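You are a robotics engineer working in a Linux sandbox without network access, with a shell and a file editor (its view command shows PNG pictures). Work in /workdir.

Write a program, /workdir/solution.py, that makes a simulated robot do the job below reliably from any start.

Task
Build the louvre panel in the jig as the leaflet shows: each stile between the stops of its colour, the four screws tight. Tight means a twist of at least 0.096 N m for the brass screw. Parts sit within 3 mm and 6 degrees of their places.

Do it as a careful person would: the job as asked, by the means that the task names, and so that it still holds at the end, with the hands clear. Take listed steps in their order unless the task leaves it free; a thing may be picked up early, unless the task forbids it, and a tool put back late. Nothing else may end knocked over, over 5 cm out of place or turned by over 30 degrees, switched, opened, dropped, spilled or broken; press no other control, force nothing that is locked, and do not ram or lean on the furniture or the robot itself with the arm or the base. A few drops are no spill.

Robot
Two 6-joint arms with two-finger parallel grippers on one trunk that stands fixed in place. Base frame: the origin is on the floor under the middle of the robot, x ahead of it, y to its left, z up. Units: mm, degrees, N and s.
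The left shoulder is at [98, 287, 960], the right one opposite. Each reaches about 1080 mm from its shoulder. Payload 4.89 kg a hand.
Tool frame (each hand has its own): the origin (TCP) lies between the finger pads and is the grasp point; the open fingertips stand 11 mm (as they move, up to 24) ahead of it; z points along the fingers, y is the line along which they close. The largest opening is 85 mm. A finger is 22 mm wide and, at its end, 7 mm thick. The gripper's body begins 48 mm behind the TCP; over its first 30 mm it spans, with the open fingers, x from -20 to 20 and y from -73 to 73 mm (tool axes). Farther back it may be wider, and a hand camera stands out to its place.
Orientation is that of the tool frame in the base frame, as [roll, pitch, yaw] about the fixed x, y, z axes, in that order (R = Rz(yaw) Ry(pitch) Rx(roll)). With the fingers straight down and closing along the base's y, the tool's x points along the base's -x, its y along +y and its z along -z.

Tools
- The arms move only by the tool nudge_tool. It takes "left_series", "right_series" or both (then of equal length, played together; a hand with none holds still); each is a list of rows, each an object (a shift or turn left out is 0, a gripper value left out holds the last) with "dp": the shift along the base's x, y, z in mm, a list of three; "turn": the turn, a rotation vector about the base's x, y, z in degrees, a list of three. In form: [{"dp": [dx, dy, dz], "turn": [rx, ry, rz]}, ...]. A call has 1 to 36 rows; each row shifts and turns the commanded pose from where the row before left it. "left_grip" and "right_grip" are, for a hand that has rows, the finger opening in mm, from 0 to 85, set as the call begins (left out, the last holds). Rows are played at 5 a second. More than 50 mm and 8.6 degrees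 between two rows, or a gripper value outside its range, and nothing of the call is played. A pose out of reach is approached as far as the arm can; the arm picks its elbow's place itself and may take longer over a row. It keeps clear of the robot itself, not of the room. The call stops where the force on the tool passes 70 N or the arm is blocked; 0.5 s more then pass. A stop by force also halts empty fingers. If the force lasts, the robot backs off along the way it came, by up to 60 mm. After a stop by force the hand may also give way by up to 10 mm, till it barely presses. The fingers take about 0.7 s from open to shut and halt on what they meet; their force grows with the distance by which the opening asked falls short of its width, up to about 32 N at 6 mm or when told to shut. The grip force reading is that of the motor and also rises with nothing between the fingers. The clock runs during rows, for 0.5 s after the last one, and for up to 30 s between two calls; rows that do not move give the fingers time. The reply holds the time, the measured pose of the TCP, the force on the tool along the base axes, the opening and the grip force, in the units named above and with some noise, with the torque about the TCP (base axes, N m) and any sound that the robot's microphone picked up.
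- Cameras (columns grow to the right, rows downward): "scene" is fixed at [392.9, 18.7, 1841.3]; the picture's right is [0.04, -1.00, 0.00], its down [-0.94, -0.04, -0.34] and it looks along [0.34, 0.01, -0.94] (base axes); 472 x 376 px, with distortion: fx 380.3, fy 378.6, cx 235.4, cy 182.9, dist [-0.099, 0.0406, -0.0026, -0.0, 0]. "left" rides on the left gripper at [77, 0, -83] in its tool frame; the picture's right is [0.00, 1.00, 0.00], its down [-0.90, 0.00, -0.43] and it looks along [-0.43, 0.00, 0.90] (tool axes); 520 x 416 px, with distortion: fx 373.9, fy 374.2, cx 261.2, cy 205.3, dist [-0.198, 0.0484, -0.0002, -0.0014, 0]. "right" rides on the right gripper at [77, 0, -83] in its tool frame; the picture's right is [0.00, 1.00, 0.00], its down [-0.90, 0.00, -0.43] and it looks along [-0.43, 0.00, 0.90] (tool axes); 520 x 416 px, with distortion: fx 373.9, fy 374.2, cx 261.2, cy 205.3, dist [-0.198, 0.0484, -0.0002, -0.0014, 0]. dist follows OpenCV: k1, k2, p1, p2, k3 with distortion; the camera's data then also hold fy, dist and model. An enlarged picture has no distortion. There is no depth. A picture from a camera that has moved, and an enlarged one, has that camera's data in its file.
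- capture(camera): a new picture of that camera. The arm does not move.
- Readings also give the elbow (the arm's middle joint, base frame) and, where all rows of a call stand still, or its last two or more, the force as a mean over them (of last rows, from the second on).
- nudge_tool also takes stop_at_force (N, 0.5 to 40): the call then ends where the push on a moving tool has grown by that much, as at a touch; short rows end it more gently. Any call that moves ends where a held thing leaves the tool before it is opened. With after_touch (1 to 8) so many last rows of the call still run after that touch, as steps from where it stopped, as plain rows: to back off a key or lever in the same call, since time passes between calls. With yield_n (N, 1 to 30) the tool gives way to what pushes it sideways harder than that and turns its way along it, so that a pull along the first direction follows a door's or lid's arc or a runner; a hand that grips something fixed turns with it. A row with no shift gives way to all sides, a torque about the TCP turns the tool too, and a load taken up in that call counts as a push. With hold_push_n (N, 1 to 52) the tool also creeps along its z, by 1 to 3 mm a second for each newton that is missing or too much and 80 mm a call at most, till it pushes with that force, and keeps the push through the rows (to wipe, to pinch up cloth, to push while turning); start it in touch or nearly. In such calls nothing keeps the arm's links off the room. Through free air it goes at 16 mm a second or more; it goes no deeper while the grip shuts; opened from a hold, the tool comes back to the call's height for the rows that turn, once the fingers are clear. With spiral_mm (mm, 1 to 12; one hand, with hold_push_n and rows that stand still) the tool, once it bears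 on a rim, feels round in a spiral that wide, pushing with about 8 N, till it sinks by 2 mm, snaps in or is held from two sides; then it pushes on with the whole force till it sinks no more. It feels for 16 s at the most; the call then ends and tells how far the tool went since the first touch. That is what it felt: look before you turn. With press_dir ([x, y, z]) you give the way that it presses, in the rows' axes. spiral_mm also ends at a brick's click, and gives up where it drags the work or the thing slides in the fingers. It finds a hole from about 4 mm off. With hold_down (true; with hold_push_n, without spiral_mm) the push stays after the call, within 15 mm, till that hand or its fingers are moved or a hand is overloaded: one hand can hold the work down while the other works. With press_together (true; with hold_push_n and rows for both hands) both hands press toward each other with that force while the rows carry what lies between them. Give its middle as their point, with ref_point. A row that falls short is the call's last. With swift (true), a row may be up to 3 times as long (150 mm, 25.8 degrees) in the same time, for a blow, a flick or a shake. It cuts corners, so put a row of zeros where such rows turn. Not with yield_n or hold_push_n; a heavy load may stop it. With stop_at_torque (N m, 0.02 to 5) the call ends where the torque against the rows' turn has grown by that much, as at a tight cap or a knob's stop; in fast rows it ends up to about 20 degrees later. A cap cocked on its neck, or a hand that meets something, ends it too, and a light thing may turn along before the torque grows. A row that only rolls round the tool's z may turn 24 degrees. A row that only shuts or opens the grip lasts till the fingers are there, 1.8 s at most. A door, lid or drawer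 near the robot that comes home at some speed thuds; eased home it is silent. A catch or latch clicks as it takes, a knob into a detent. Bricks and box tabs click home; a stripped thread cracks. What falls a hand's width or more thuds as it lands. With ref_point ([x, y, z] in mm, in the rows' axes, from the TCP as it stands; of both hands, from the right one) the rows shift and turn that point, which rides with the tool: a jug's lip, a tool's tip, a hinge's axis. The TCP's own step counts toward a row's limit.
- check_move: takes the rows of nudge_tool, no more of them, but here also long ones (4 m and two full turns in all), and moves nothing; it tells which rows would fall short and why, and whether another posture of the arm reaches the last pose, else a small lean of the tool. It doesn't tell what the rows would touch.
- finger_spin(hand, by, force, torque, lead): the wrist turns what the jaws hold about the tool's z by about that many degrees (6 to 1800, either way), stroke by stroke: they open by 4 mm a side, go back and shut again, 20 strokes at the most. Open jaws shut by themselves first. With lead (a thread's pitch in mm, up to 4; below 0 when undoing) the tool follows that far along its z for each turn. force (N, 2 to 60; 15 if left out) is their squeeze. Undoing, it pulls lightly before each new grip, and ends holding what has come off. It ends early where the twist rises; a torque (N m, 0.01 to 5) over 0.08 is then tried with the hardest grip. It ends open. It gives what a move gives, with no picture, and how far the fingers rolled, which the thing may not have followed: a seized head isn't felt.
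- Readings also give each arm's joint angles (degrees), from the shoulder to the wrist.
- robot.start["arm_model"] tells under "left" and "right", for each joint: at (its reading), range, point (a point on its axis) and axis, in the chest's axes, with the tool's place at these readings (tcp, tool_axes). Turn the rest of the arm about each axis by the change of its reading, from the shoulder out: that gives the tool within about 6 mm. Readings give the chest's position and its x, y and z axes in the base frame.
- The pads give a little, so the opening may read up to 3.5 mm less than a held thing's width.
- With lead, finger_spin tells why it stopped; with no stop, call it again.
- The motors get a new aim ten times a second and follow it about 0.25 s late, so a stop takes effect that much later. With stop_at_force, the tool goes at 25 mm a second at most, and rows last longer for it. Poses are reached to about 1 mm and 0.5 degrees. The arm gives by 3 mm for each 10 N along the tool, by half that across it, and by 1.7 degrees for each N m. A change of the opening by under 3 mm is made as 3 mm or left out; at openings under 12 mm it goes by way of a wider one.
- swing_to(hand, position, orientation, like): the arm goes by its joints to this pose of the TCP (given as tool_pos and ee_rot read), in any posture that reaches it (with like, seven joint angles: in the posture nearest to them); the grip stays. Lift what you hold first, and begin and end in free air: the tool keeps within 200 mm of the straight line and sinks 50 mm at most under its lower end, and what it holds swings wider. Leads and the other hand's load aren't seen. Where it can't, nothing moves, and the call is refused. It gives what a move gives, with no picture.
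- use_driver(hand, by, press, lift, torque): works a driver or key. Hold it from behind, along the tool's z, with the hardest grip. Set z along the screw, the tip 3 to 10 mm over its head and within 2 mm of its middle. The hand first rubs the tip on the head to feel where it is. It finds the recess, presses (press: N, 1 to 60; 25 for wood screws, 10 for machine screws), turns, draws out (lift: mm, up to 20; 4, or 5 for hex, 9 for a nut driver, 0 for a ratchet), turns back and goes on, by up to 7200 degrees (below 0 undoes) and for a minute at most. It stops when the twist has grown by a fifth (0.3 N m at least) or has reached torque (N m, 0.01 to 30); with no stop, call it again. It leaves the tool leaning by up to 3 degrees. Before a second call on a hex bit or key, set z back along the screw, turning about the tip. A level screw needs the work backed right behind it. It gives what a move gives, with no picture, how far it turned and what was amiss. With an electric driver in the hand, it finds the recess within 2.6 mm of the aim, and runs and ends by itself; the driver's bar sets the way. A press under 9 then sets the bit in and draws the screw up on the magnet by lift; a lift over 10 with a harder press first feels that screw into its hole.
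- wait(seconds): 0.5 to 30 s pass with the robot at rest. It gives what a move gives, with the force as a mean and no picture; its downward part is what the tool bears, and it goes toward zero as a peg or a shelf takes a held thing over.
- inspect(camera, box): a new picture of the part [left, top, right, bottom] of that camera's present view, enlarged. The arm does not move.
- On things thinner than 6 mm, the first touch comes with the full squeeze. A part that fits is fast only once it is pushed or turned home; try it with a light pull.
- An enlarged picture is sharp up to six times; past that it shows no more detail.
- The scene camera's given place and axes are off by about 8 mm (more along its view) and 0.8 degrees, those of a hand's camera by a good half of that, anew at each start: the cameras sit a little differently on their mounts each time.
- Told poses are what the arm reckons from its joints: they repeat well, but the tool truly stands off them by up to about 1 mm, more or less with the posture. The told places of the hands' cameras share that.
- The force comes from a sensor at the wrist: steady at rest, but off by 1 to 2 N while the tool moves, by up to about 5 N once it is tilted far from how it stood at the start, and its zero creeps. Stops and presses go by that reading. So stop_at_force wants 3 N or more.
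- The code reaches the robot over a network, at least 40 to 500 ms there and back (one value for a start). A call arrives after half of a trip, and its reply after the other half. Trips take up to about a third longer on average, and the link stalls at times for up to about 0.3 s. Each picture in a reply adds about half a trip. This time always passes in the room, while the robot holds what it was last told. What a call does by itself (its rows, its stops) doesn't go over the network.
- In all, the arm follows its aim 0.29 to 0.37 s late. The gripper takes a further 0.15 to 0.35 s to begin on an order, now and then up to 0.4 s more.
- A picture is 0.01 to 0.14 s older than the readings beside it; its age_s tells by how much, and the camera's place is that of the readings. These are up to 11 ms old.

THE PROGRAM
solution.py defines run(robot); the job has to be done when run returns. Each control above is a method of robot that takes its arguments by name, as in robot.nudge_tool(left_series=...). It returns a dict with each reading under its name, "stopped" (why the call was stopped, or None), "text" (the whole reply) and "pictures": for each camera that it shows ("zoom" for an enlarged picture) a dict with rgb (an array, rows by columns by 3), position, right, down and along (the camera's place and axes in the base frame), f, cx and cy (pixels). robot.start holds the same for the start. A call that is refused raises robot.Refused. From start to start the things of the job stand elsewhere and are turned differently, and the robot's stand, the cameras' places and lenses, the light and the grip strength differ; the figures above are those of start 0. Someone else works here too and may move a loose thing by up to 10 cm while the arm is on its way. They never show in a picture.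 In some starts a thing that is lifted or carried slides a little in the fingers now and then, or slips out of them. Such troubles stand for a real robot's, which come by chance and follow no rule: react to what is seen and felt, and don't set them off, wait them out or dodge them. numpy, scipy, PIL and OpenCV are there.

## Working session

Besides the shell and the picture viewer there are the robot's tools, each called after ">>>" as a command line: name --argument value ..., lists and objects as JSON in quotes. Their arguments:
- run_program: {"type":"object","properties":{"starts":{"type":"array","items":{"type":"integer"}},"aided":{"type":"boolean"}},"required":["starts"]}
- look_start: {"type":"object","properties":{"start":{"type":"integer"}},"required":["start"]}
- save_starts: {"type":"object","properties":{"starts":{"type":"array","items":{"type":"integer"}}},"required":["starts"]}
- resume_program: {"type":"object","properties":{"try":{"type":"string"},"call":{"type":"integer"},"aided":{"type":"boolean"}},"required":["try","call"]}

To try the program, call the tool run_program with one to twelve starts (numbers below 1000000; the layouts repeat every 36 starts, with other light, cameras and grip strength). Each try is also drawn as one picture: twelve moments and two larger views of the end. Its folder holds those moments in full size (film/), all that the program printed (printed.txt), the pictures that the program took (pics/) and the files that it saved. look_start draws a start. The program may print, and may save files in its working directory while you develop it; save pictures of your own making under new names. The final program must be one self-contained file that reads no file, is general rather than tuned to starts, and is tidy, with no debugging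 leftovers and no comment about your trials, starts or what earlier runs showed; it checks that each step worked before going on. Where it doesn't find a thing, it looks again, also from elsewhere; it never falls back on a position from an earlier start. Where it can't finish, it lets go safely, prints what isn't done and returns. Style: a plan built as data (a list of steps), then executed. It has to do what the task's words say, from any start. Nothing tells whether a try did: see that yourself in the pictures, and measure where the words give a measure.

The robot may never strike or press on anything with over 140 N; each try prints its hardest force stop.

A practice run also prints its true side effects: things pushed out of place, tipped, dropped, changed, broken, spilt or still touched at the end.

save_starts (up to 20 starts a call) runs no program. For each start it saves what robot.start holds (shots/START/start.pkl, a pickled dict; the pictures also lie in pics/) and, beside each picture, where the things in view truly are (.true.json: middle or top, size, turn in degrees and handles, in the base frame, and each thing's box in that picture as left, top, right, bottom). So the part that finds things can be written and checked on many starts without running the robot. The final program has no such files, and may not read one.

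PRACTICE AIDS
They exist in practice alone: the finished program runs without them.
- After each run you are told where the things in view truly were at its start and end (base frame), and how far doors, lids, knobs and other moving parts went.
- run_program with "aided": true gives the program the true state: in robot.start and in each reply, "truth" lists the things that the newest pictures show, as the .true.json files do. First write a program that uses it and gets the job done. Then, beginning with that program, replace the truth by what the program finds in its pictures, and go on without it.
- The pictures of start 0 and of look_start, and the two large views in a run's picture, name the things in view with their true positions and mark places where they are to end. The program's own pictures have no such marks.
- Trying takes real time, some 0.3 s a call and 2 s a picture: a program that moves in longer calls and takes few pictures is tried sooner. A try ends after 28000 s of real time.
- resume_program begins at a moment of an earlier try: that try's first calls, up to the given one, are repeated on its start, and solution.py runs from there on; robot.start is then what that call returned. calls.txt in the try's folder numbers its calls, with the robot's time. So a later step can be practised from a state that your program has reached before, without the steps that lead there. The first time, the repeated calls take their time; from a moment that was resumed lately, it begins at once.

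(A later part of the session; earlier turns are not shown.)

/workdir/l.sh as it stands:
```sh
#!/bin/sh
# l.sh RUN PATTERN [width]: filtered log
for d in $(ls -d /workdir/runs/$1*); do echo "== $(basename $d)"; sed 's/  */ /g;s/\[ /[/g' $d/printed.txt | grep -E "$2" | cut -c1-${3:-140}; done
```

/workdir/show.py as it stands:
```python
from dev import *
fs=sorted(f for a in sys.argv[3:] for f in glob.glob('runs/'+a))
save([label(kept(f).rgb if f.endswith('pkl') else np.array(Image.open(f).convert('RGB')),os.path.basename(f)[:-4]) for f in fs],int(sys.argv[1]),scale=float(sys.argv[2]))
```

```bash
cd /workdir && for f in $(grep -l straightened runs/*/printed.txt); do echo "== $f"; sed 's/  */ /g;s/\[ /[/g' $f | grep -E '\] (hole|straightened|DONE 1[4-8])' | grep -B2 -A1 straightened | cut -c1-70 | tr '\n' '|' | cut -c1-700; echo; done; python3 show.py 3 1.1 '061_start310/v0595*' '061_start310/v0599*' '061_start310/v0626*'; grep -E '^\[(60[4-7])\]' runs/061_start310/replies.txt | sed -E 's/left_tool.*right_tool_pos/R/' | cut -c1-260; ./l.sh 061_start310 'MISS bead'
```

```text
== runs/035_start104/printed.txt
[791 1551] DONE 17 stand screw 3 in its hole tries 4 cpu 84.74|[794 1555] hole 0.25 [-0.75 0.09 -0. ]|[798 1572] straightened [-1. 0.5 -0.3] [-20.75 0.39 0.63 -0.2 0.2 0.24|[816 1610] hole 1.00 [0.55 -0.69 -0. ]|

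== runs/035_start75/printed.txt
[664 1284] DONE 17 stand screw 3 in its hole tries 1 cpu 36.77|[667 1288] hole 1.00 [2.48 -0.74 0. ]|[674 1308] straightened [1.4 -0.1 1.7] [-16.72 -0.28 0.33 0.2 -0.3 -0.|[732 1436] hole 1.00 [0.11 -0.67 -0. ]|

== runs/035_start89/printed.txt
[844 1428] hole 1.00 [0.64 0.11 -0. ]|[883 1482] hole 0.67 [0.81 -0.05 -0. ]|[887 1497] straightened [0.2 -0.4 1. ] [-16.67 0.36 0.23 0.1 0.1 -0.18|[926 1553] hole 1.00 [0.11 -0.04 -0. ]|

== runs/035_start91/printed.txt
[674 1448] DONE 15 stand screw 1 in its hole tries 0 cpu 89.57|[677 1455] hole 1.00 [-2.81 0.94 0. ]|[684 1478] straightened [-1. -1.4 -0.1] [19.97 0.01 0.76 -0.17 0.08 0.|[701 1513] hole 1.00 [-2.21 0.72 0. ]|--|[738 1584] DONE 17 stand screw 3 in its hole tries 0 cpu 91.37|[741 1588] hole 0.36 [-1.39 -1.29 -0. ]|[746 1608] straightened [0.3 -1.4 -0.5] [-19.39 -0.18 0.53 -0. 0.1 -0.|[788 1700] hole 1.00 [0.67 0.54 -0. ]|

== runs/035_start92/printed.txt
[557 1152] DONE 15 stand screw 1 in its hole tries 0 cpu 29.39|[560 1159] hole 1.00 [-2.33 0.53 -0. ]|[565 1180] straightened [-0.9 -0.5 0.6] [21.27 0.05 0.63 0.1 0. 0.23]|[581 1213] hole 1.00 [-0.89 -0.19 -0. ]|--|[672 1362] DONE 17 stand screw 3 in its hole tries 0 cpu 33.02|[675 1366] hole 0.25 [-1.19 -0.5 -0. ]|[681 1385] straightened [1.4 -0.2 0. ] [-21.43 0.19 0.53 -0.2 0.1 -0.0|[740 1528] hole 1.00 [0.41 0.7 -0. ]|

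== runs/035_start93/printed.txt
[591 1141] DONE 15 stand screw 1 in its hole tries 0 cpu 37.85|[594 1148] hole 0.25 [1.8 0.56 -0. ]|[600 1167] straightened [-0.6 -0.4 0. ] [15.6 0.37 0.23 0.1 0. 0.13]|[617 1199] hole 0.28 [1.11 -0.12 0. ]|[623 1206] hole 0.34 [1.24 1. -0. ]|[627 1227] straightened [-1. -0.4 0.9] [20.5 -1.13 1.03 0.3 0.3 -0.07]|[633 1242] hole 1.00 [-1.64 0.98 -0. ]|

== runs/047_start89/printed.txt
[638 1104] DONE 17 stand screw 3 in its hole tries 0 cpu 6.40|[641 1108] hole 1.00 0.65 [7.88 0.39 0. ]|[648 1128] straightened [0.2 -0.5 -0.4] [-20.07 -0.24 0.83 -0.3 0.1 -0|[692 1216] hole 1.00 0.34 [1.91 0.1 -0. ]|

== runs/048_start109/printed.txt
[667 1303] DONE 15 stand screw 1 in its hole tries 0 cpu 43.19|[670 1310] hole 1.00 0.61 [-5.88 0.95 -0. ]|[678 1335] straightened [-1.1 -0.7 0.2] [21.05 0.16 1.23 -0.2 0.1 0.16|[698 1375] hole 1.00 0.30 [-0.71 -0.29 -0. ]|

== runs/048_start125/printed.txt
[659 1195] DONE 17 stand screw 3 in its hole tries 0 cpu 34.78|[662 1199] hole 1.00 0.49 [3.35 -0.8 0. ]|[668 1218] straightened [2.1 0.5 2.7] [-21. -0.63 0.43 -0.1 0.3 0.28]|[709 1305] hole 1.00 0.33 [1.43 -1.12 -0. ]|

== runs/048_start128/printed.txt
[584 1085] DONE 15 stand screw 1 in its hole tries 0 cpu 31.94|[587 1092] hole 1.00 0.32 [-2.6 0.71 0. ]|[594 1115] straightened [0.1 0.3 -0.4] [20.56 0.72 0.43 -0.1 -0.1 0.01|[612 1149] hole 1.00 0.30 [-1.66 -0.26 -0. ]|

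== runs/048_start140/printed.txt
[681 1352] DONE 15 stand screw 1 in its hole tries 0 cpu 38.46|[684 1358] hole 1.00 0.46 [-2.95 2.14 0. ]|[691 1382] straightened [0. -0.1 0.8] [21.17 -0.38 0.16 -0.2 -0.18 0.1|[711 1420] hole 1.00 0.26 [-0.9 2.09 -0. ]|

== runs/048_start141/printed.txt
[653 1230] DONE 15 stand screw 1 in its hole tries 0 cpu 33.65|[656 1237] hole 1.00 0.40 [-3.15 1.41 0. ]|[661 1258] straightened [-0.3 0.6 2.3] [20.67 -0.57 0.53 0. 0.1 0.06]|[680 1296] hole 1.00 0.25 [-1.73 -0.63 0. ]|

== runs/053_start148/printed.txt
[556 1077] DONE 15 stand screw 1 in its hole tries 0 cpu 27.55|[559 1083] hole 1.00 0.53 [-5.8 -0.56 -0. ]|[565 1104] straightened [-1.1 0.6 -0.2] [20.36 -0.08 0.23 0.1 -0.1 0.0|[585 1140] hole 1.00 0.31 [-1.04 -0.46 -0. ]|

== runs/053_start149/printed.txt
[725 1296] DONE 15 stand screw 1 in its hole tries 0 cpu 45.91|[728 1303] hole 1.00 0.60 [-5.85 0.83 -0. ]|[734 1324] straightened [-1.1 -0.6 -0.1] [20.61 -0.25 0.23 -0.2 0.2 0.|[751 1355] hole 1.00 0.29 [-1.44 0.52 -0. ]|--|[816 1471] DONE 17 stand screw 3 in its hole tries 0 cpu 51.87|[819 1476] hole 1.00 0.48 [3.29 -0.99 0. ]|[826 1496] straightened [0.3 0.3 0.2] [-21.19 0.61 0.43 0.2 0.2 -0.08]|[869 1580] hole 1.00 0.29 [0.21 -1.01 0. ]|

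== runs/053_start157/printed.txt
[705 1267] DONE 17 stand screw 3 in its hole tries 0 cpu 31.53|[708 1273] hole 1.00 0.43 [6.19 -1.36 -0. ]|[714 1292] straightened [0.6 0.3 -0.6] [-20.45 0.08 -0.07 -0.2 0.1 -0.|[733 1326] hole 1.00 0.28 [0.58 -1.09 -0. ]|

== runs/053_start159/printed.txt
[712 1366] DONE 15 stand screw 1 in its hole tries 0 cpu 53.21|[715 1372] hole 1.00 0.44 [-3.06 0. 0. ]|[723 1397] straightened [-0.1 -0.5 0.8] [19.13 0.27 1.53 -0.2 -0. -0.0|[743 1435] hole 1.00 0.31 [-0.96 0.03 -0. ]|--|[780 1502] DONE 17 stand screw 3 in its hole tries 0 cpu 55.49|[783 1506] hole 1.00 0.32 [2.43 -0.88 -0. ]|[789 1527] straightened [0.6 -0.9 -0.3] [-16.67 -0.52 1.03 -0.2 -0.2 -|[815 1584] hole 1.00 0.23 [0.41 -0.71 -0. ]|

== runs/057_start204/printed.txt
[606 1275] DONE 15 stand screw 1 in its hole tries 0 cpu 28.50|[609 1282] hole 1.00 0.48 [-4.11 0.34 0. ]|[615 1305] straightened [0.2 0.5 -0.5] [20.05 -0.12 1.56 0. 0.12 0.01]|[634 1344] hole 1.00 0.32 [-1.94 0.19 -0. ]|--|[672 1418] DONE 17 stand screw 3 in its hole tries 0 cpu 30.92|[675 1423] hole 1.00 0.49 [3.37 0.85 -0. ]|[681 1444] straightened [0.8 0.7 -0.7] [-20.04 -0.64 0.33 0. 0.1 0.04]|[699 1480] hole 1.00 0.35 [2.13 0.67 -0. ]|

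== runs/057_start207/printed.txt
[660 1155] DONE 17 stand screw 3 in its hole tries 0 cpu 34.48|[663 1159] hole 1.00 0.45 [3.37 -1.5 0. ]|[668 1177] straightened [-0.7 0.3 0.4] [-21.33 0.81 0.63 0. -0.1 -0. ]|[712 1255] hole 1.00 0.37 [1.08 -1.64 -0. ]|

== runs/057_start209/printed.txt
[702 1246] DONE 17 stand screw 3 in its hole tries 1 cpu 37.18|[705 1250] hole 1.00 0.44 [2.73 -1.76 0. ]|[710 1268] straightened [0.6 0.3 -0.7] [-21.19 -0.38 0.53 -0.1 -0.2 -0|[747 1327] hole 1.00 0.31 [0.65 -1.61 -0. ]|

== runs/057_start211/printed.txt
[587 1180] DONE 15 stand screw 1 in its hole tries 0 cpu 28.13|[590 1187] hole 1.00 0.42 [-3.1 -0.76 -0. ]|[595 1207] straightened [-0.5 0.7 1.5] [21.3 0.17 0.43 0.1 0.1 -0.18]|[615 1243] hole 1.00 0.28 [-0.35 -0.94 -0. ]|

== runs/057_start215/printed.txt
[755 1316] DONE 17 stand screw 3 in its hole tries 0 cpu 34.48|[758 1320] hole 1.00 0.41 [4.4 -0.62 -0. ]|[765 1339] straightened [0.1 -0.3 1.6] [-16.93 0.37 0.13 -0.1 0.3 -0.2|[811 1423] hole 0.84 0.28 [0.96 -0.53 -0. ]|

== runs/061_start310/printed.txt
[596 1095] DONE 15 stand screw 1 in its hole tries 0 cpu 38.57|[599 1102] hole 1.00 0.49 [-5.78 0.17 -0. ]|[606 1122] straightened [-1. -1.8 -0.5] [15.66 0.14 1.13 -0.1 0.1 -0.2|[626 1158] hole 1.00 0.22 [-5.97 0.15 -0. ]|--|[705 1275] hole 1.00 0.40 [2.09 -1.03 0. ]|[728 1307] hole 1.00 0.41 [2.26 -1.13 0. ]|[735 1328] straightened [0.9 -1.4 -1.4] [-16.74 0.23 0.53 -0.1 0. -0.0|[761 1365] hole 1.00 0.26 [-0.12 -1.23 -0. ]|

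== runs/061_start311/printed.txt
[759 1332] DONE 15 stand screw 1 in its hole tries 0 cpu 46.75|[762 1338] hole 1.00 0.38 [-2.97 0.11 0. ]|[769 1359] straightened [-1.3 -0.4 -1.1] [16.24 0.37 0.63 -0. 0.2 -0.0|[789 1393] hole 1.00 0.25 [-0.15 0. 0. ]|

[604] {'right_series': 1} | clock: 1114.3 ; R: [826.1, -100.6, 838.8] ; right_ee_rot: [179.9, -0.1, -90.2] ; right_ft_force: [-0.6, -1.9, -1.2] ; right_torque: [0.26, -0.07, -0.01] ; right_finger_gap: 0.0 ; right_gripper_force: 28.4 ; right_joint angles: [13.4
[605] {'right_series': 13, 'stop_at_force': 3.0} | clock: 1117.6 ; R: [826.3, -100.2, 814.0] ; right_ee_rot: [179.9, -0.1, -90.2] ; right_ft_force: [-1.2, -1.3, -0.8] ; right_torque: [0.19, -0.14, 0.0] ; right_finger_gap: 0.0 ; right_gripper_force: 28.1 ; righ
[606] {'right_series': 21, 'stop_at_force': 4.0} | clock: 1121.9 ; R: [841.7, -100.8, 814.7] ; right_ee_rot: [179.9, -0.1, -90.3] ; right_ft_force: [-1.0, -1.8, -0.5] ; right_torque: [0.24, -0.11, -0.02] ; right_finger_gap: 0.0 ; right_gripper_force: 28.5 ; ri
[607] {'right_series': 1} | clock: 1122.8 ; R: [837.6, -100.6, 813.1] ; right_ee_rot: [179.9, -0.1, -90.2] ; right_ft_force: [-1.1, -1.7, -1.0] ; right_torque: [0.25, -0.14, -0.01] ; right_finger_gap: 0.0 ; right_gripper_force: 28.6 ; right_joint angles: [13.2
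== 061_start310
[537 994] MISS bead 1 [0.12 0.23 -0.27 0.11 0.23 0.08]
[566 1047] MISS bead 2 [0.06 0.15 -0.29 0.11 0.15 -0.54]
```

View /workdir/pics/s.png

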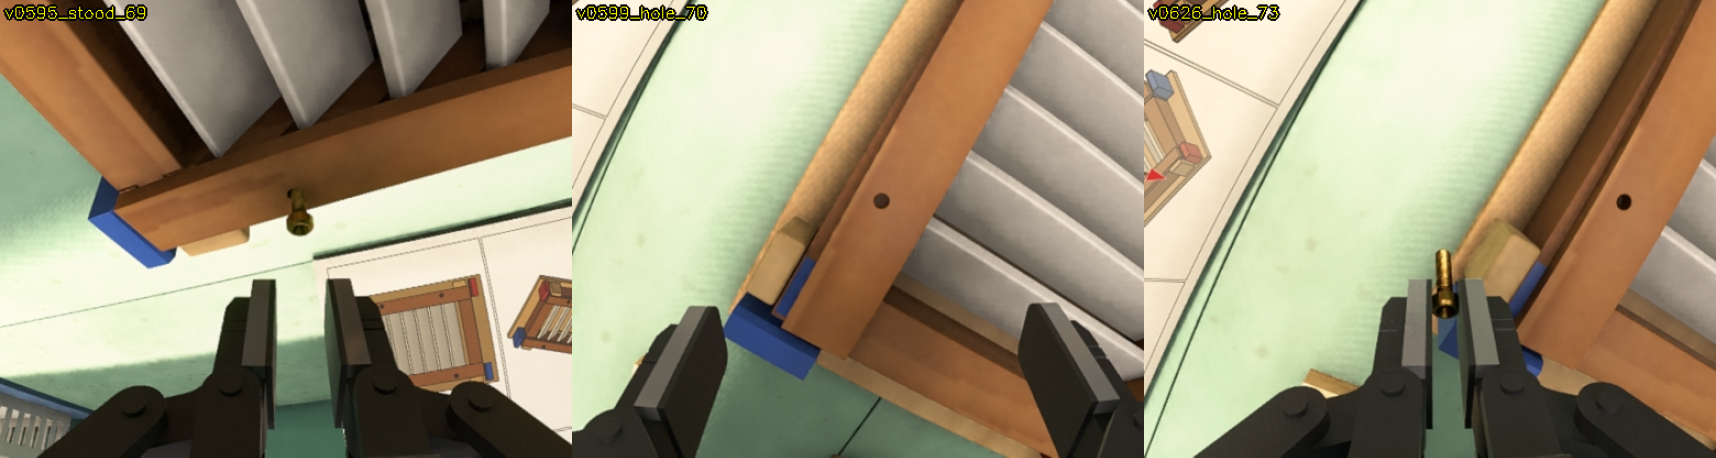

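```bash
cd /workdir && cat /tmp/blk2.py | head -30; echo; cat /tmp/blk4.py | head -30; ./l.sh 061_start300 '\] load 9|\] load 8|screw down|STANDS|grasp screw' 130 | head -24
```

```text
rows=pickle.load(open('/tmp/blk.pkl','rb'))
out=[]
for f,B in rows:
    v=kept(f)
    for i,x in enumerate((-75,-25,25,75)):
        T=B@shift(x,0,16)
        fit=Fit(SCREW,T,[v],(1.5,1.5,0,1,1,0),[(SCREW_BLOCK,B)] if 'SCREW_BLOCK' in globals() else [])
        c=v.project(apply(T,(0,0,5))).round().astype(int)
        crop=cv2.getRectSubPix(v.rgb,(48,48),tuple(map(float,c)))
        out.append((f,i,fit.share,brassiness(v,fit.pose,0),brassiness(v,T,0),crop))
pickle.dump(out,open('/tmp/blk2.pkl','wb'))
A=np.array([o[2:5] for o in out])
H,_,_=np.histogram2d(A[:,0],A[:,2],bins=[np.linspace(0,1.001,11)]*2);print(H.astype(int))
sel=[o for o in out if '057_start209' in o[0]][:24]+[o for o in out if '057_start204' in o[0]][:12]
save([label(cv2.resize(o[5],None,fx=2.5,fy=2.5,interpolation=cv2.INTER_CUBIC),'%.2f %.2f'%(o[2],o[4])) for o in sel],12)

rows=pickle.load(open('/tmp/blk.pkl','rb'));out=pickle.load(open('/tmp/blk2.pkl','rb'))
def brass2(view,T,low=0):
    points = [*itertools.product((-2.5, 0, 2.5), (-2.5, 0, 2.5), [10]), *itertools.product([0], [0], range(low, 8, 2))]
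    r, g, b = view.sample(view.project(apply(T, points))[None])[0].T + 8
    return np.average(ramp(r * b / (g * g), 0.85, 0.55) * (r > 1.02 * g),weights=1.1-ramp(g,170,220))
F=[];Bs=[]
for f,B in rows:
    v=kept(f)
    for i,x in enumerate((-75,-25,25,75)):
        T=B@shift(x,0,16)
        disc=[(a,b,11) for a in np.arange(-3,3.1,1) for b in np.arange(-3,3.1,1) if np.hypot(a,b)<3.7]
        ring=[e[0] for e in circle(0,0,-1,12)]
        c=v.sample(v.project(apply(T,disc))[None])[0]+8;w=np.median(v.sample(v.project(apply(T,ring))[None])[0],0)+8
        F.append(np.mean(np.abs(np.log(c/w)).max(1)>0.2));Bs.append((brassiness(v,T,0),brass2(v,T)))
F=np.array(F)>.45;Bs=np.array(Bs)
for k in (0,1): print(np.sort(Bs[F,k])[:14],np.sort(Bs[~F,k])[-8:])
== 061_start300
[566 1150] grasp screw 1 2.72 9.00 19.00 <[-4.7 0. 29.6] r[180. 22. 180.]>
[579 1172] load 8.60 0.96 0.72 [-0.03 -0.4 -0.14 -2.39 -1.58 -0.01]
[582 1178] screw down 0 0 [-0.2 -0.1 1.5] [-0.26 -0.23 -0.14 -0.03 0.05 -0.08]
[586 1183] STANDS screw 1 0.91 0.91 [0.29 -0.7 0.13] 0.09
[593 1198] grasp screw 2 2.45 9.00 19.00 <[-2.4 -1.1 29.9] r[180. 16. -155.]>
[606 1219] load 8.60 0.93 0.71 [-0.07 -0.12 -0.28 -0.41 0.14 -0. ]
[609 1226] screw down 0 0 [-0.8 0. 3.1] [0.69 0.05 -0.38 0.17 0.04 0.09]
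[613 1230] STANDS screw 2 0.80 0.85 [0.66 0.28 0.27] 0.33
[620 1242] grasp screw 3 3.81 9.00 19.00 <[-0.7 -2.5 29.9] r[-180. 16. -105.]>
[633 1266] load 8.60 0.91 0.79 [0.59 2.88 -0.55 16.67 -3.38 0.03]
[637 1273] screw down 0 0 [-0.3 0.8 0. ] [0.23 -0.79 7.21 -0.01 0.14 0.03]
[640 1276] load 8.60 0.87 0.66 [0.05 0.05 0.18 -0.12 -0.38 -0. ]
[643 1282] screw down -1 0 [-0.8 0.4 0.4] [0.18 -0.26 7.49 -0.13 -0.24 0.03]
[646 1285] load 8.60 0.83 0.68 [0.03 -0.01 0. 0.11 -0.09 0. ]
[650 1292] screw down 1 0 [0. 0.2 0.1] [-0.13 -0.37 7.2 0.11 0.35 0.01]
[653 1294] load 8.60 0.76 0.52 [0.04 -0.03 -0.02 -0.24 0.47 0. ]
[655 1299] screw down 0 1 [-0.5 0.4 0.4] [0.32 -0.09 7.26 -0.34 -0.26 0.03]
[658 1302] load 8.60 0.82 0.63 [-0.02 0.03 0.08 0.36 -0.49 0. ]
[660 1307] screw down 0 -1 [-0.2 0.5 0.3] [0.11 -0.46 7.46 0.15 -0.06 0.02]
[663 1310] load 8.60 0.80 0.58 [-0. -0.02 -0.02 -0.28 0.22 -0. ]
[666 1316] screw down 0 0 [-0.5 0.9 0. ] [-0.41 -0.43 7.52 -0.13 0.16 0.02]
[669 1318] load 8.60 0.81 0.62 [0.01 -0.02 -0.04 0.04 0.04 0. ]
[671 1323] screw down -2 0 [-0.5 0.3 0.6] [-0.08 -0.43 7.18 -0.09 0.2 0.02]
```

```bash
cd /workdir && ls && wc -l src/*
```

```text
_x.py
_y.py
_z.py
ba.py
base.py
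c1.pkl
c1.py
c2.py
c3.py
c4.py
c5.py
cal.pkl
cal1.py
dev.py
devlib.py
ed.py
f1.py
f2.py
f3.py
f4.py
fresh.py
l.sh
lying.pkl
m0.pkl
m1.py
m2.py
mk.sh
p.sh
pics
q1.py
q2.py
q3.py
q4.py
q5.py
q6.py
q7.py
q8.py
r.sh
rr.py
runs
sheet.py
shots
show.py
sim_b.py
sim_d.py
sim_f.py
sim_g.py
sim_t.py
solution.py
src
src_048
src_053
src_061
src_ctx5
src_old
start0
sv.py
sv2.py
t1.py
t2.py
t3.py
t4.py
t5.py
t6.py
t7.py
t8.py
t9.py
th.py
th0.pkl
tst_screws.py
v1.py
v2.py
v3.py
w.sh
x.sh
y.sh
z.sh
    16 src/00_head.py
    90 src/10_geometry.py
   237 src/20_shapes.py
   231 src/30_vision.py
   250 src/35_finding.py
   109 src/40_arms.py
   282 src/45_hand.py
   182 src/50_shop.py
   394 src/55_woodwork.py
   154 src/60_slats.py
   360 src/70_screws.py
   181 src/80_driver.py
    71 src/90_plan.py
  2557 total
```

```bash
cd /workdir && cat src/50_shop.py
```

```text
# ---------------------------------------------------------------- getting to know the bench

WOODWORK = ["red stile", "blue stile", "rail 1", "rail 2", "bead 1", "bead 2"]
SLATS = [f"slat {k}" for k in range(1, 7)]
RIGHT_SIDE = [(20, -20), (20, -290), (20, -540)]  # the spots that show the jig and the bench to its right
GLANCES = [(0, 0), (70, 90), (-70, -90), (-70, 110), (90, -70)]  # where a search looks instead, try by try


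class Shop:
    """The two hands and what they know of the bench."""

    def __init__(self, robot):
        self.robot, self.world = robot, World()
        self.left, self.right = Hand(robot, "left", self.world), Hand(robot, "right", self.world)
        self.left.other, self.right.other = self.right, self.left
        self.seated = set()  # the names of the parts that are in their places
        self.misses = {}  # how far a part was off its place the last time
        self.jig_cleared = False  # whether the jig's plate may serve to lay a part on for a while
        self.block_in_use = True  # whether screws are left in the screw block
        self.driver_yaw = 0.0  # how the driver is turned when it stands square in its block
        self.tries = 0  # how often the present step has failed

    def spot(self, x, y, z=0.0):
        """A point given in the jig's frame."""
        return apply(self.right.jig, (x, y, z))

    def park(self, hand):
        y = min(400 * SIDE[hand.side], 370 if self.right.jig is None else self.spot(0, 470)[1])  # clear of the wall
        hand.travel_to_any([shift(x, y, z) @ FINGERS_DOWN for x, z in ((520, 1080), (480, 1140))], None if hand.load else 85.0)

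    def set_up(self):
        """Finds the jig and calibrates both hand cameras on it."""
        world = self.world
        world.put("unknown", block((700, 1500), (-900, 900), (BENCH, BENCH + 260)), np.eye(4))
        self.park(self.left)
        for centre in ((800, 0), (800, -200), (800, 150), (700, 0)):
            share, jig, _ = find_jig(self.right.look_at((*centre, PLATE), 420), centre)
            if share > 0.6:
                break
        else:
            raise Trouble("the jig is not to be seen")
        self.right.jig = jig
        world.put("unknown", block((-250, 600), (-900, 900), (0, 55)), jig)
        world.put("jig", JIG, jig)
        world.put("wall", block((-900, 700), (670, 900), (-800, 1000)), jig)
        world.put("leaflet", block((150, 500), (-330, 330), (0, 260)), jig)
        world.put("tools", block((-150, 200), (430, 620), (0, 220)), jig)
        for hand in (self.right, self.left):
            self.calibrate(hand)
            self.park(hand)
        world.poses.update(dict.fromkeys(("jig", "wall", "leaflet", "tools"), self.right.jig))
        world.drop("unknown")
        views = [self.left.look_at(self.spot(120, 250), 400), self.right.look_at(self.spot(120, -130), 400)]
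        (score, foot), = Plan(views, 0, self.spot(250, 0), (200, 450)).scan(LEAFLET_FOOT, range(-40, 41, 2), 1)
        note("leaflet", score, foot)  # dev
        if score > 0.6:
            world.put("leaflet", block((-3, 150), (-216, 216), (0, 335)), foot @ turn(y=35))

    def calibrate(self, hand):
        jig, pictures, hand.tint = self.right.jig, [], np.ones(3)
        for x, y, yaw, far, gap in ((0, 0, 0, 350, 85), (-20, 110, -60, 260, 35), (-20, -110, -60, 260, 55),
                                    (-20, -110, 60, 260, 20), (-20, 110, 60, 260, 45)):
            pictures.append(hand.look_at(apply(jig, (x, y, 10)), far, yaw, grip=gap))
        _, jig, along = fit_jig(pictures[0], jig)
        for view in pictures:
            view.pose = view.told @ shift(z=along)
        hand.mount, hand.jig, quality = calibrate(pictures, jig)
        note("calibrated", hand.side, hand.mount, hand.jig, quality)  # dev
        if quality < 0.75:
            raise Trouble(f"the {hand.side} camera does not agree with the jig")
        hand.tint = tint_from(pictures[0], hand.jig)

    def overview(self, hand, spots, far=420):
        """Views of these spots of the bench; each new try looks from a little elsewhere."""
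        self.park(hand.other)
        dx, dy = GLANCES[self.tries % len(GLANCES)]
        views = [hand.look_at(self.spot(x + dx, min(y + dy, 480)), far) for x, y in spots]
        [keep("survey", view) for view in views]  # dev
        return views

    def search(self, names, views, centre, half):
        """Finds anew those of the named things that are neither in their places nor in a hand."""
        world = self.world
        loose = [name for name in names if name not in {*self.seated, self.left.held, self.right.held}]
        last = {name: world.poses.pop(name, world.lost.get(name)) for name in loose if name in {*world.poses, *world.lost}}
        for kind, group in itertools.groupby(loose, kind_of):
            group, others = list(group), world.on_bench()
            found = kind.search(views, self.spot(*centre), half, others, len(group), [last[n] for n in group if n in last])
            moves = [[min(distance(last[name], T)[0], 150) if name in last else 150 + rank for T in found]
                     for rank, name in enumerate(group)]
            for row, column in zip(*linear_sum_assignment(moves)):
                world.put(group[row], kind.shape, found[column])
                note("found", group[row], found[column])  # dev
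        world.lost.update({name: T for name, T in last.items() if name not in world.poses})

    def survey_woodwork(self):
        views = self.overview(self.right, RIGHT_SIDE)
        self.search(WOODWORK, views, (40, -260), (300, 500))
        return views

    def survey_supplies(self):
        """Finds what stands to the left of the jig: the drivers in their block, the slats, the screw block."""
        world = self.world
        views = self.overview(self.left, [(0, 290), (90, 460)])
        if self.left.held != "driver":
            views.append(self.left.look_at(self.spot(60, 500, 200), 300, tilt=25))
            self.search(["driver"], views, (50, 480), (240, 200))
        if "driver" in world.poses:
            top = world.poses["driver"]
            guesses = [flat(*top[:2, 3], BENCH, yaw_of(top) + yaw) @ shift(-HOLDER) for yaw in (0, 180)]
            fit = max((Fit(TOOL_BLOCK, T, views, (5, 5, 0, 0, 0, 12), [(DRIVER, top)]) for T in guesses), key=lambda fit: fit.share)
            note("tool block", fit.share, fit.pose)  # dev
            if fit.share > 0.55:
                world.drop("tools")
                world.put("tool block", TOOL_BLOCK, fit.pose)
                world.put("hand driver", block((-17, 17), (-17, 17), (70, 197)), fit.pose @ shift(-HOLDER))
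        self.search([*SLATS, "comb", "screw block"], views, (50, 390), (330, 240))
        if "comb" not in world.poses and all(name in world.poses and name not in self.seated for name in SLATS):
            middle = np.mean([world.poses[name][:2, 3] for name in SLATS], 0)
            world.put("comb", COMB, flat(*middle, BENCH, yaw_of(world.poses[SLATS[0]]) + 90))
        return views

    def hunt(self, hand, name, overview):
        """Finds a part that may have fallen and lie anyhow: where it was last, else where its colour shows."""
        world, shape = self.world, kind_of(name).shape
        hue, family = ("white", SLATS) if name in SLATS else ("brown", WOODWORK)
        last = [T for T in (world.poses.pop(name, None), world.lost.get(name)) if T is not None]
        alike = [(world.shapes[other], world.poses[other]) for other in family if other in world.poses]
        plan = Plan(overview, 20, self.spot(20, 200 * SIDE[hand.side]), (240, 460), 4.0, alike)
        patches = plan.scan(outline(hue, 130, 12, 16), range(0, 180, 10), 2, 100.0)
        searched = []
        for T in [*last, *(T for score, T in patches if score > 0.2)]:
            centre = np.r_[T[:2, 3], BENCH + 30]
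            if all(np.linalg.norm(centre - spot) > 70 for spot in searched):
                searched.append(centre)
                views = [hand.look_at(centre, 340, heading(hand.side, centre) + yaw, 24) for yaw in (-50, 0, 50)]
                pose = find_fallen(shape, hue, views, centre, world.on_bench(), alike)
                [keep("hunt " + name, view, T=pose, centre=centre, world=dict(world.poses)) for view in views]  # dev
                note("HUNT", name, centre, pose)  # dev
                if pose is not None:
                    world.lost[name] = pose
                    return world.put(name, shape, pose)
        raise Trouble(f"the {name} is not to be seen")

    def locate(self, hand, name, survey):
        """The pose of a loose part, from a close look at it."""
        world, kind = self.world, kind_of(name)
        if self.tries or name not in world.poses:
            overview = survey()
            if name not in world.poses or name in world.lost or self.tries > 2:
                self.hunt(hand, name, overview)
        T = world.poses[name]
        yaw = (yaw_of(T) + 90 * (1 + (name in WOODWORK))) % 180 - 90
        view = hand.look_at(T[:3, 3], 260, yaw, 15, (0, 180, -180, -30, 30, -60, 60, -90, 90))
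        keep("pre " + name, view, T=T)  # dev
        if not world.refit(name, [view], kind.slack):
            raise Trouble(f"the {name} is not where it was")
        T = world.poses[name]
        if kind.shape in (BEAD, SLAT) and T[2, 2] < 0:
            T = T @ turn(x=180)
        world.poses[name] = bead_way_round(T, view) if kind.shape is BEAD else T
        return world.poses[name]

    def free_spots(self, length, width):
        """Poses where a bar of this size has room, the handiest first: on the jig's plate, else on the bench."""
        jig = self.right.jig
        patch = np.array([*itertools.product(np.linspace(-0.5, 0.5, 24) * (length + 16), np.linspace(-0.5, 0.5, 6) * (width + 26), [0])])

        def roomy(spots):
            room = gaps_to(spread_out(shift(z=9) @ spots, patch), np.zeros(len(patch)), self.world.on_bench())
            order = np.argsort(np.abs(spots[:, 0, 3] - jig[0, 3] + 10) / 40 - np.minimum(room, 9))
            return spots[order][room[order] > 1]

        spots = roomy(np.array([jig @ flat(x, y, 0, 90) for x in (0, -20, 20, 40) for y in (0, -20)]))
        if self.jig_cleared and len(spots):
            return spots
        plan = Plan(self.overview(self.right, RIGHT_SIDE), 0, self.spot(20, -300), (320, 480), 3.0)
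        spots = np.array([jig @ flat(x, y, BENCH - PLATE, yaw)
                          for x in range(-140, 201, 17) for y in range(-600, -190, 17) for yaw in range(0, 180, 15)])
        return roomy(spots[plan.at("green", spread_out(spots, patch)).mean(1) > 0.93])
```

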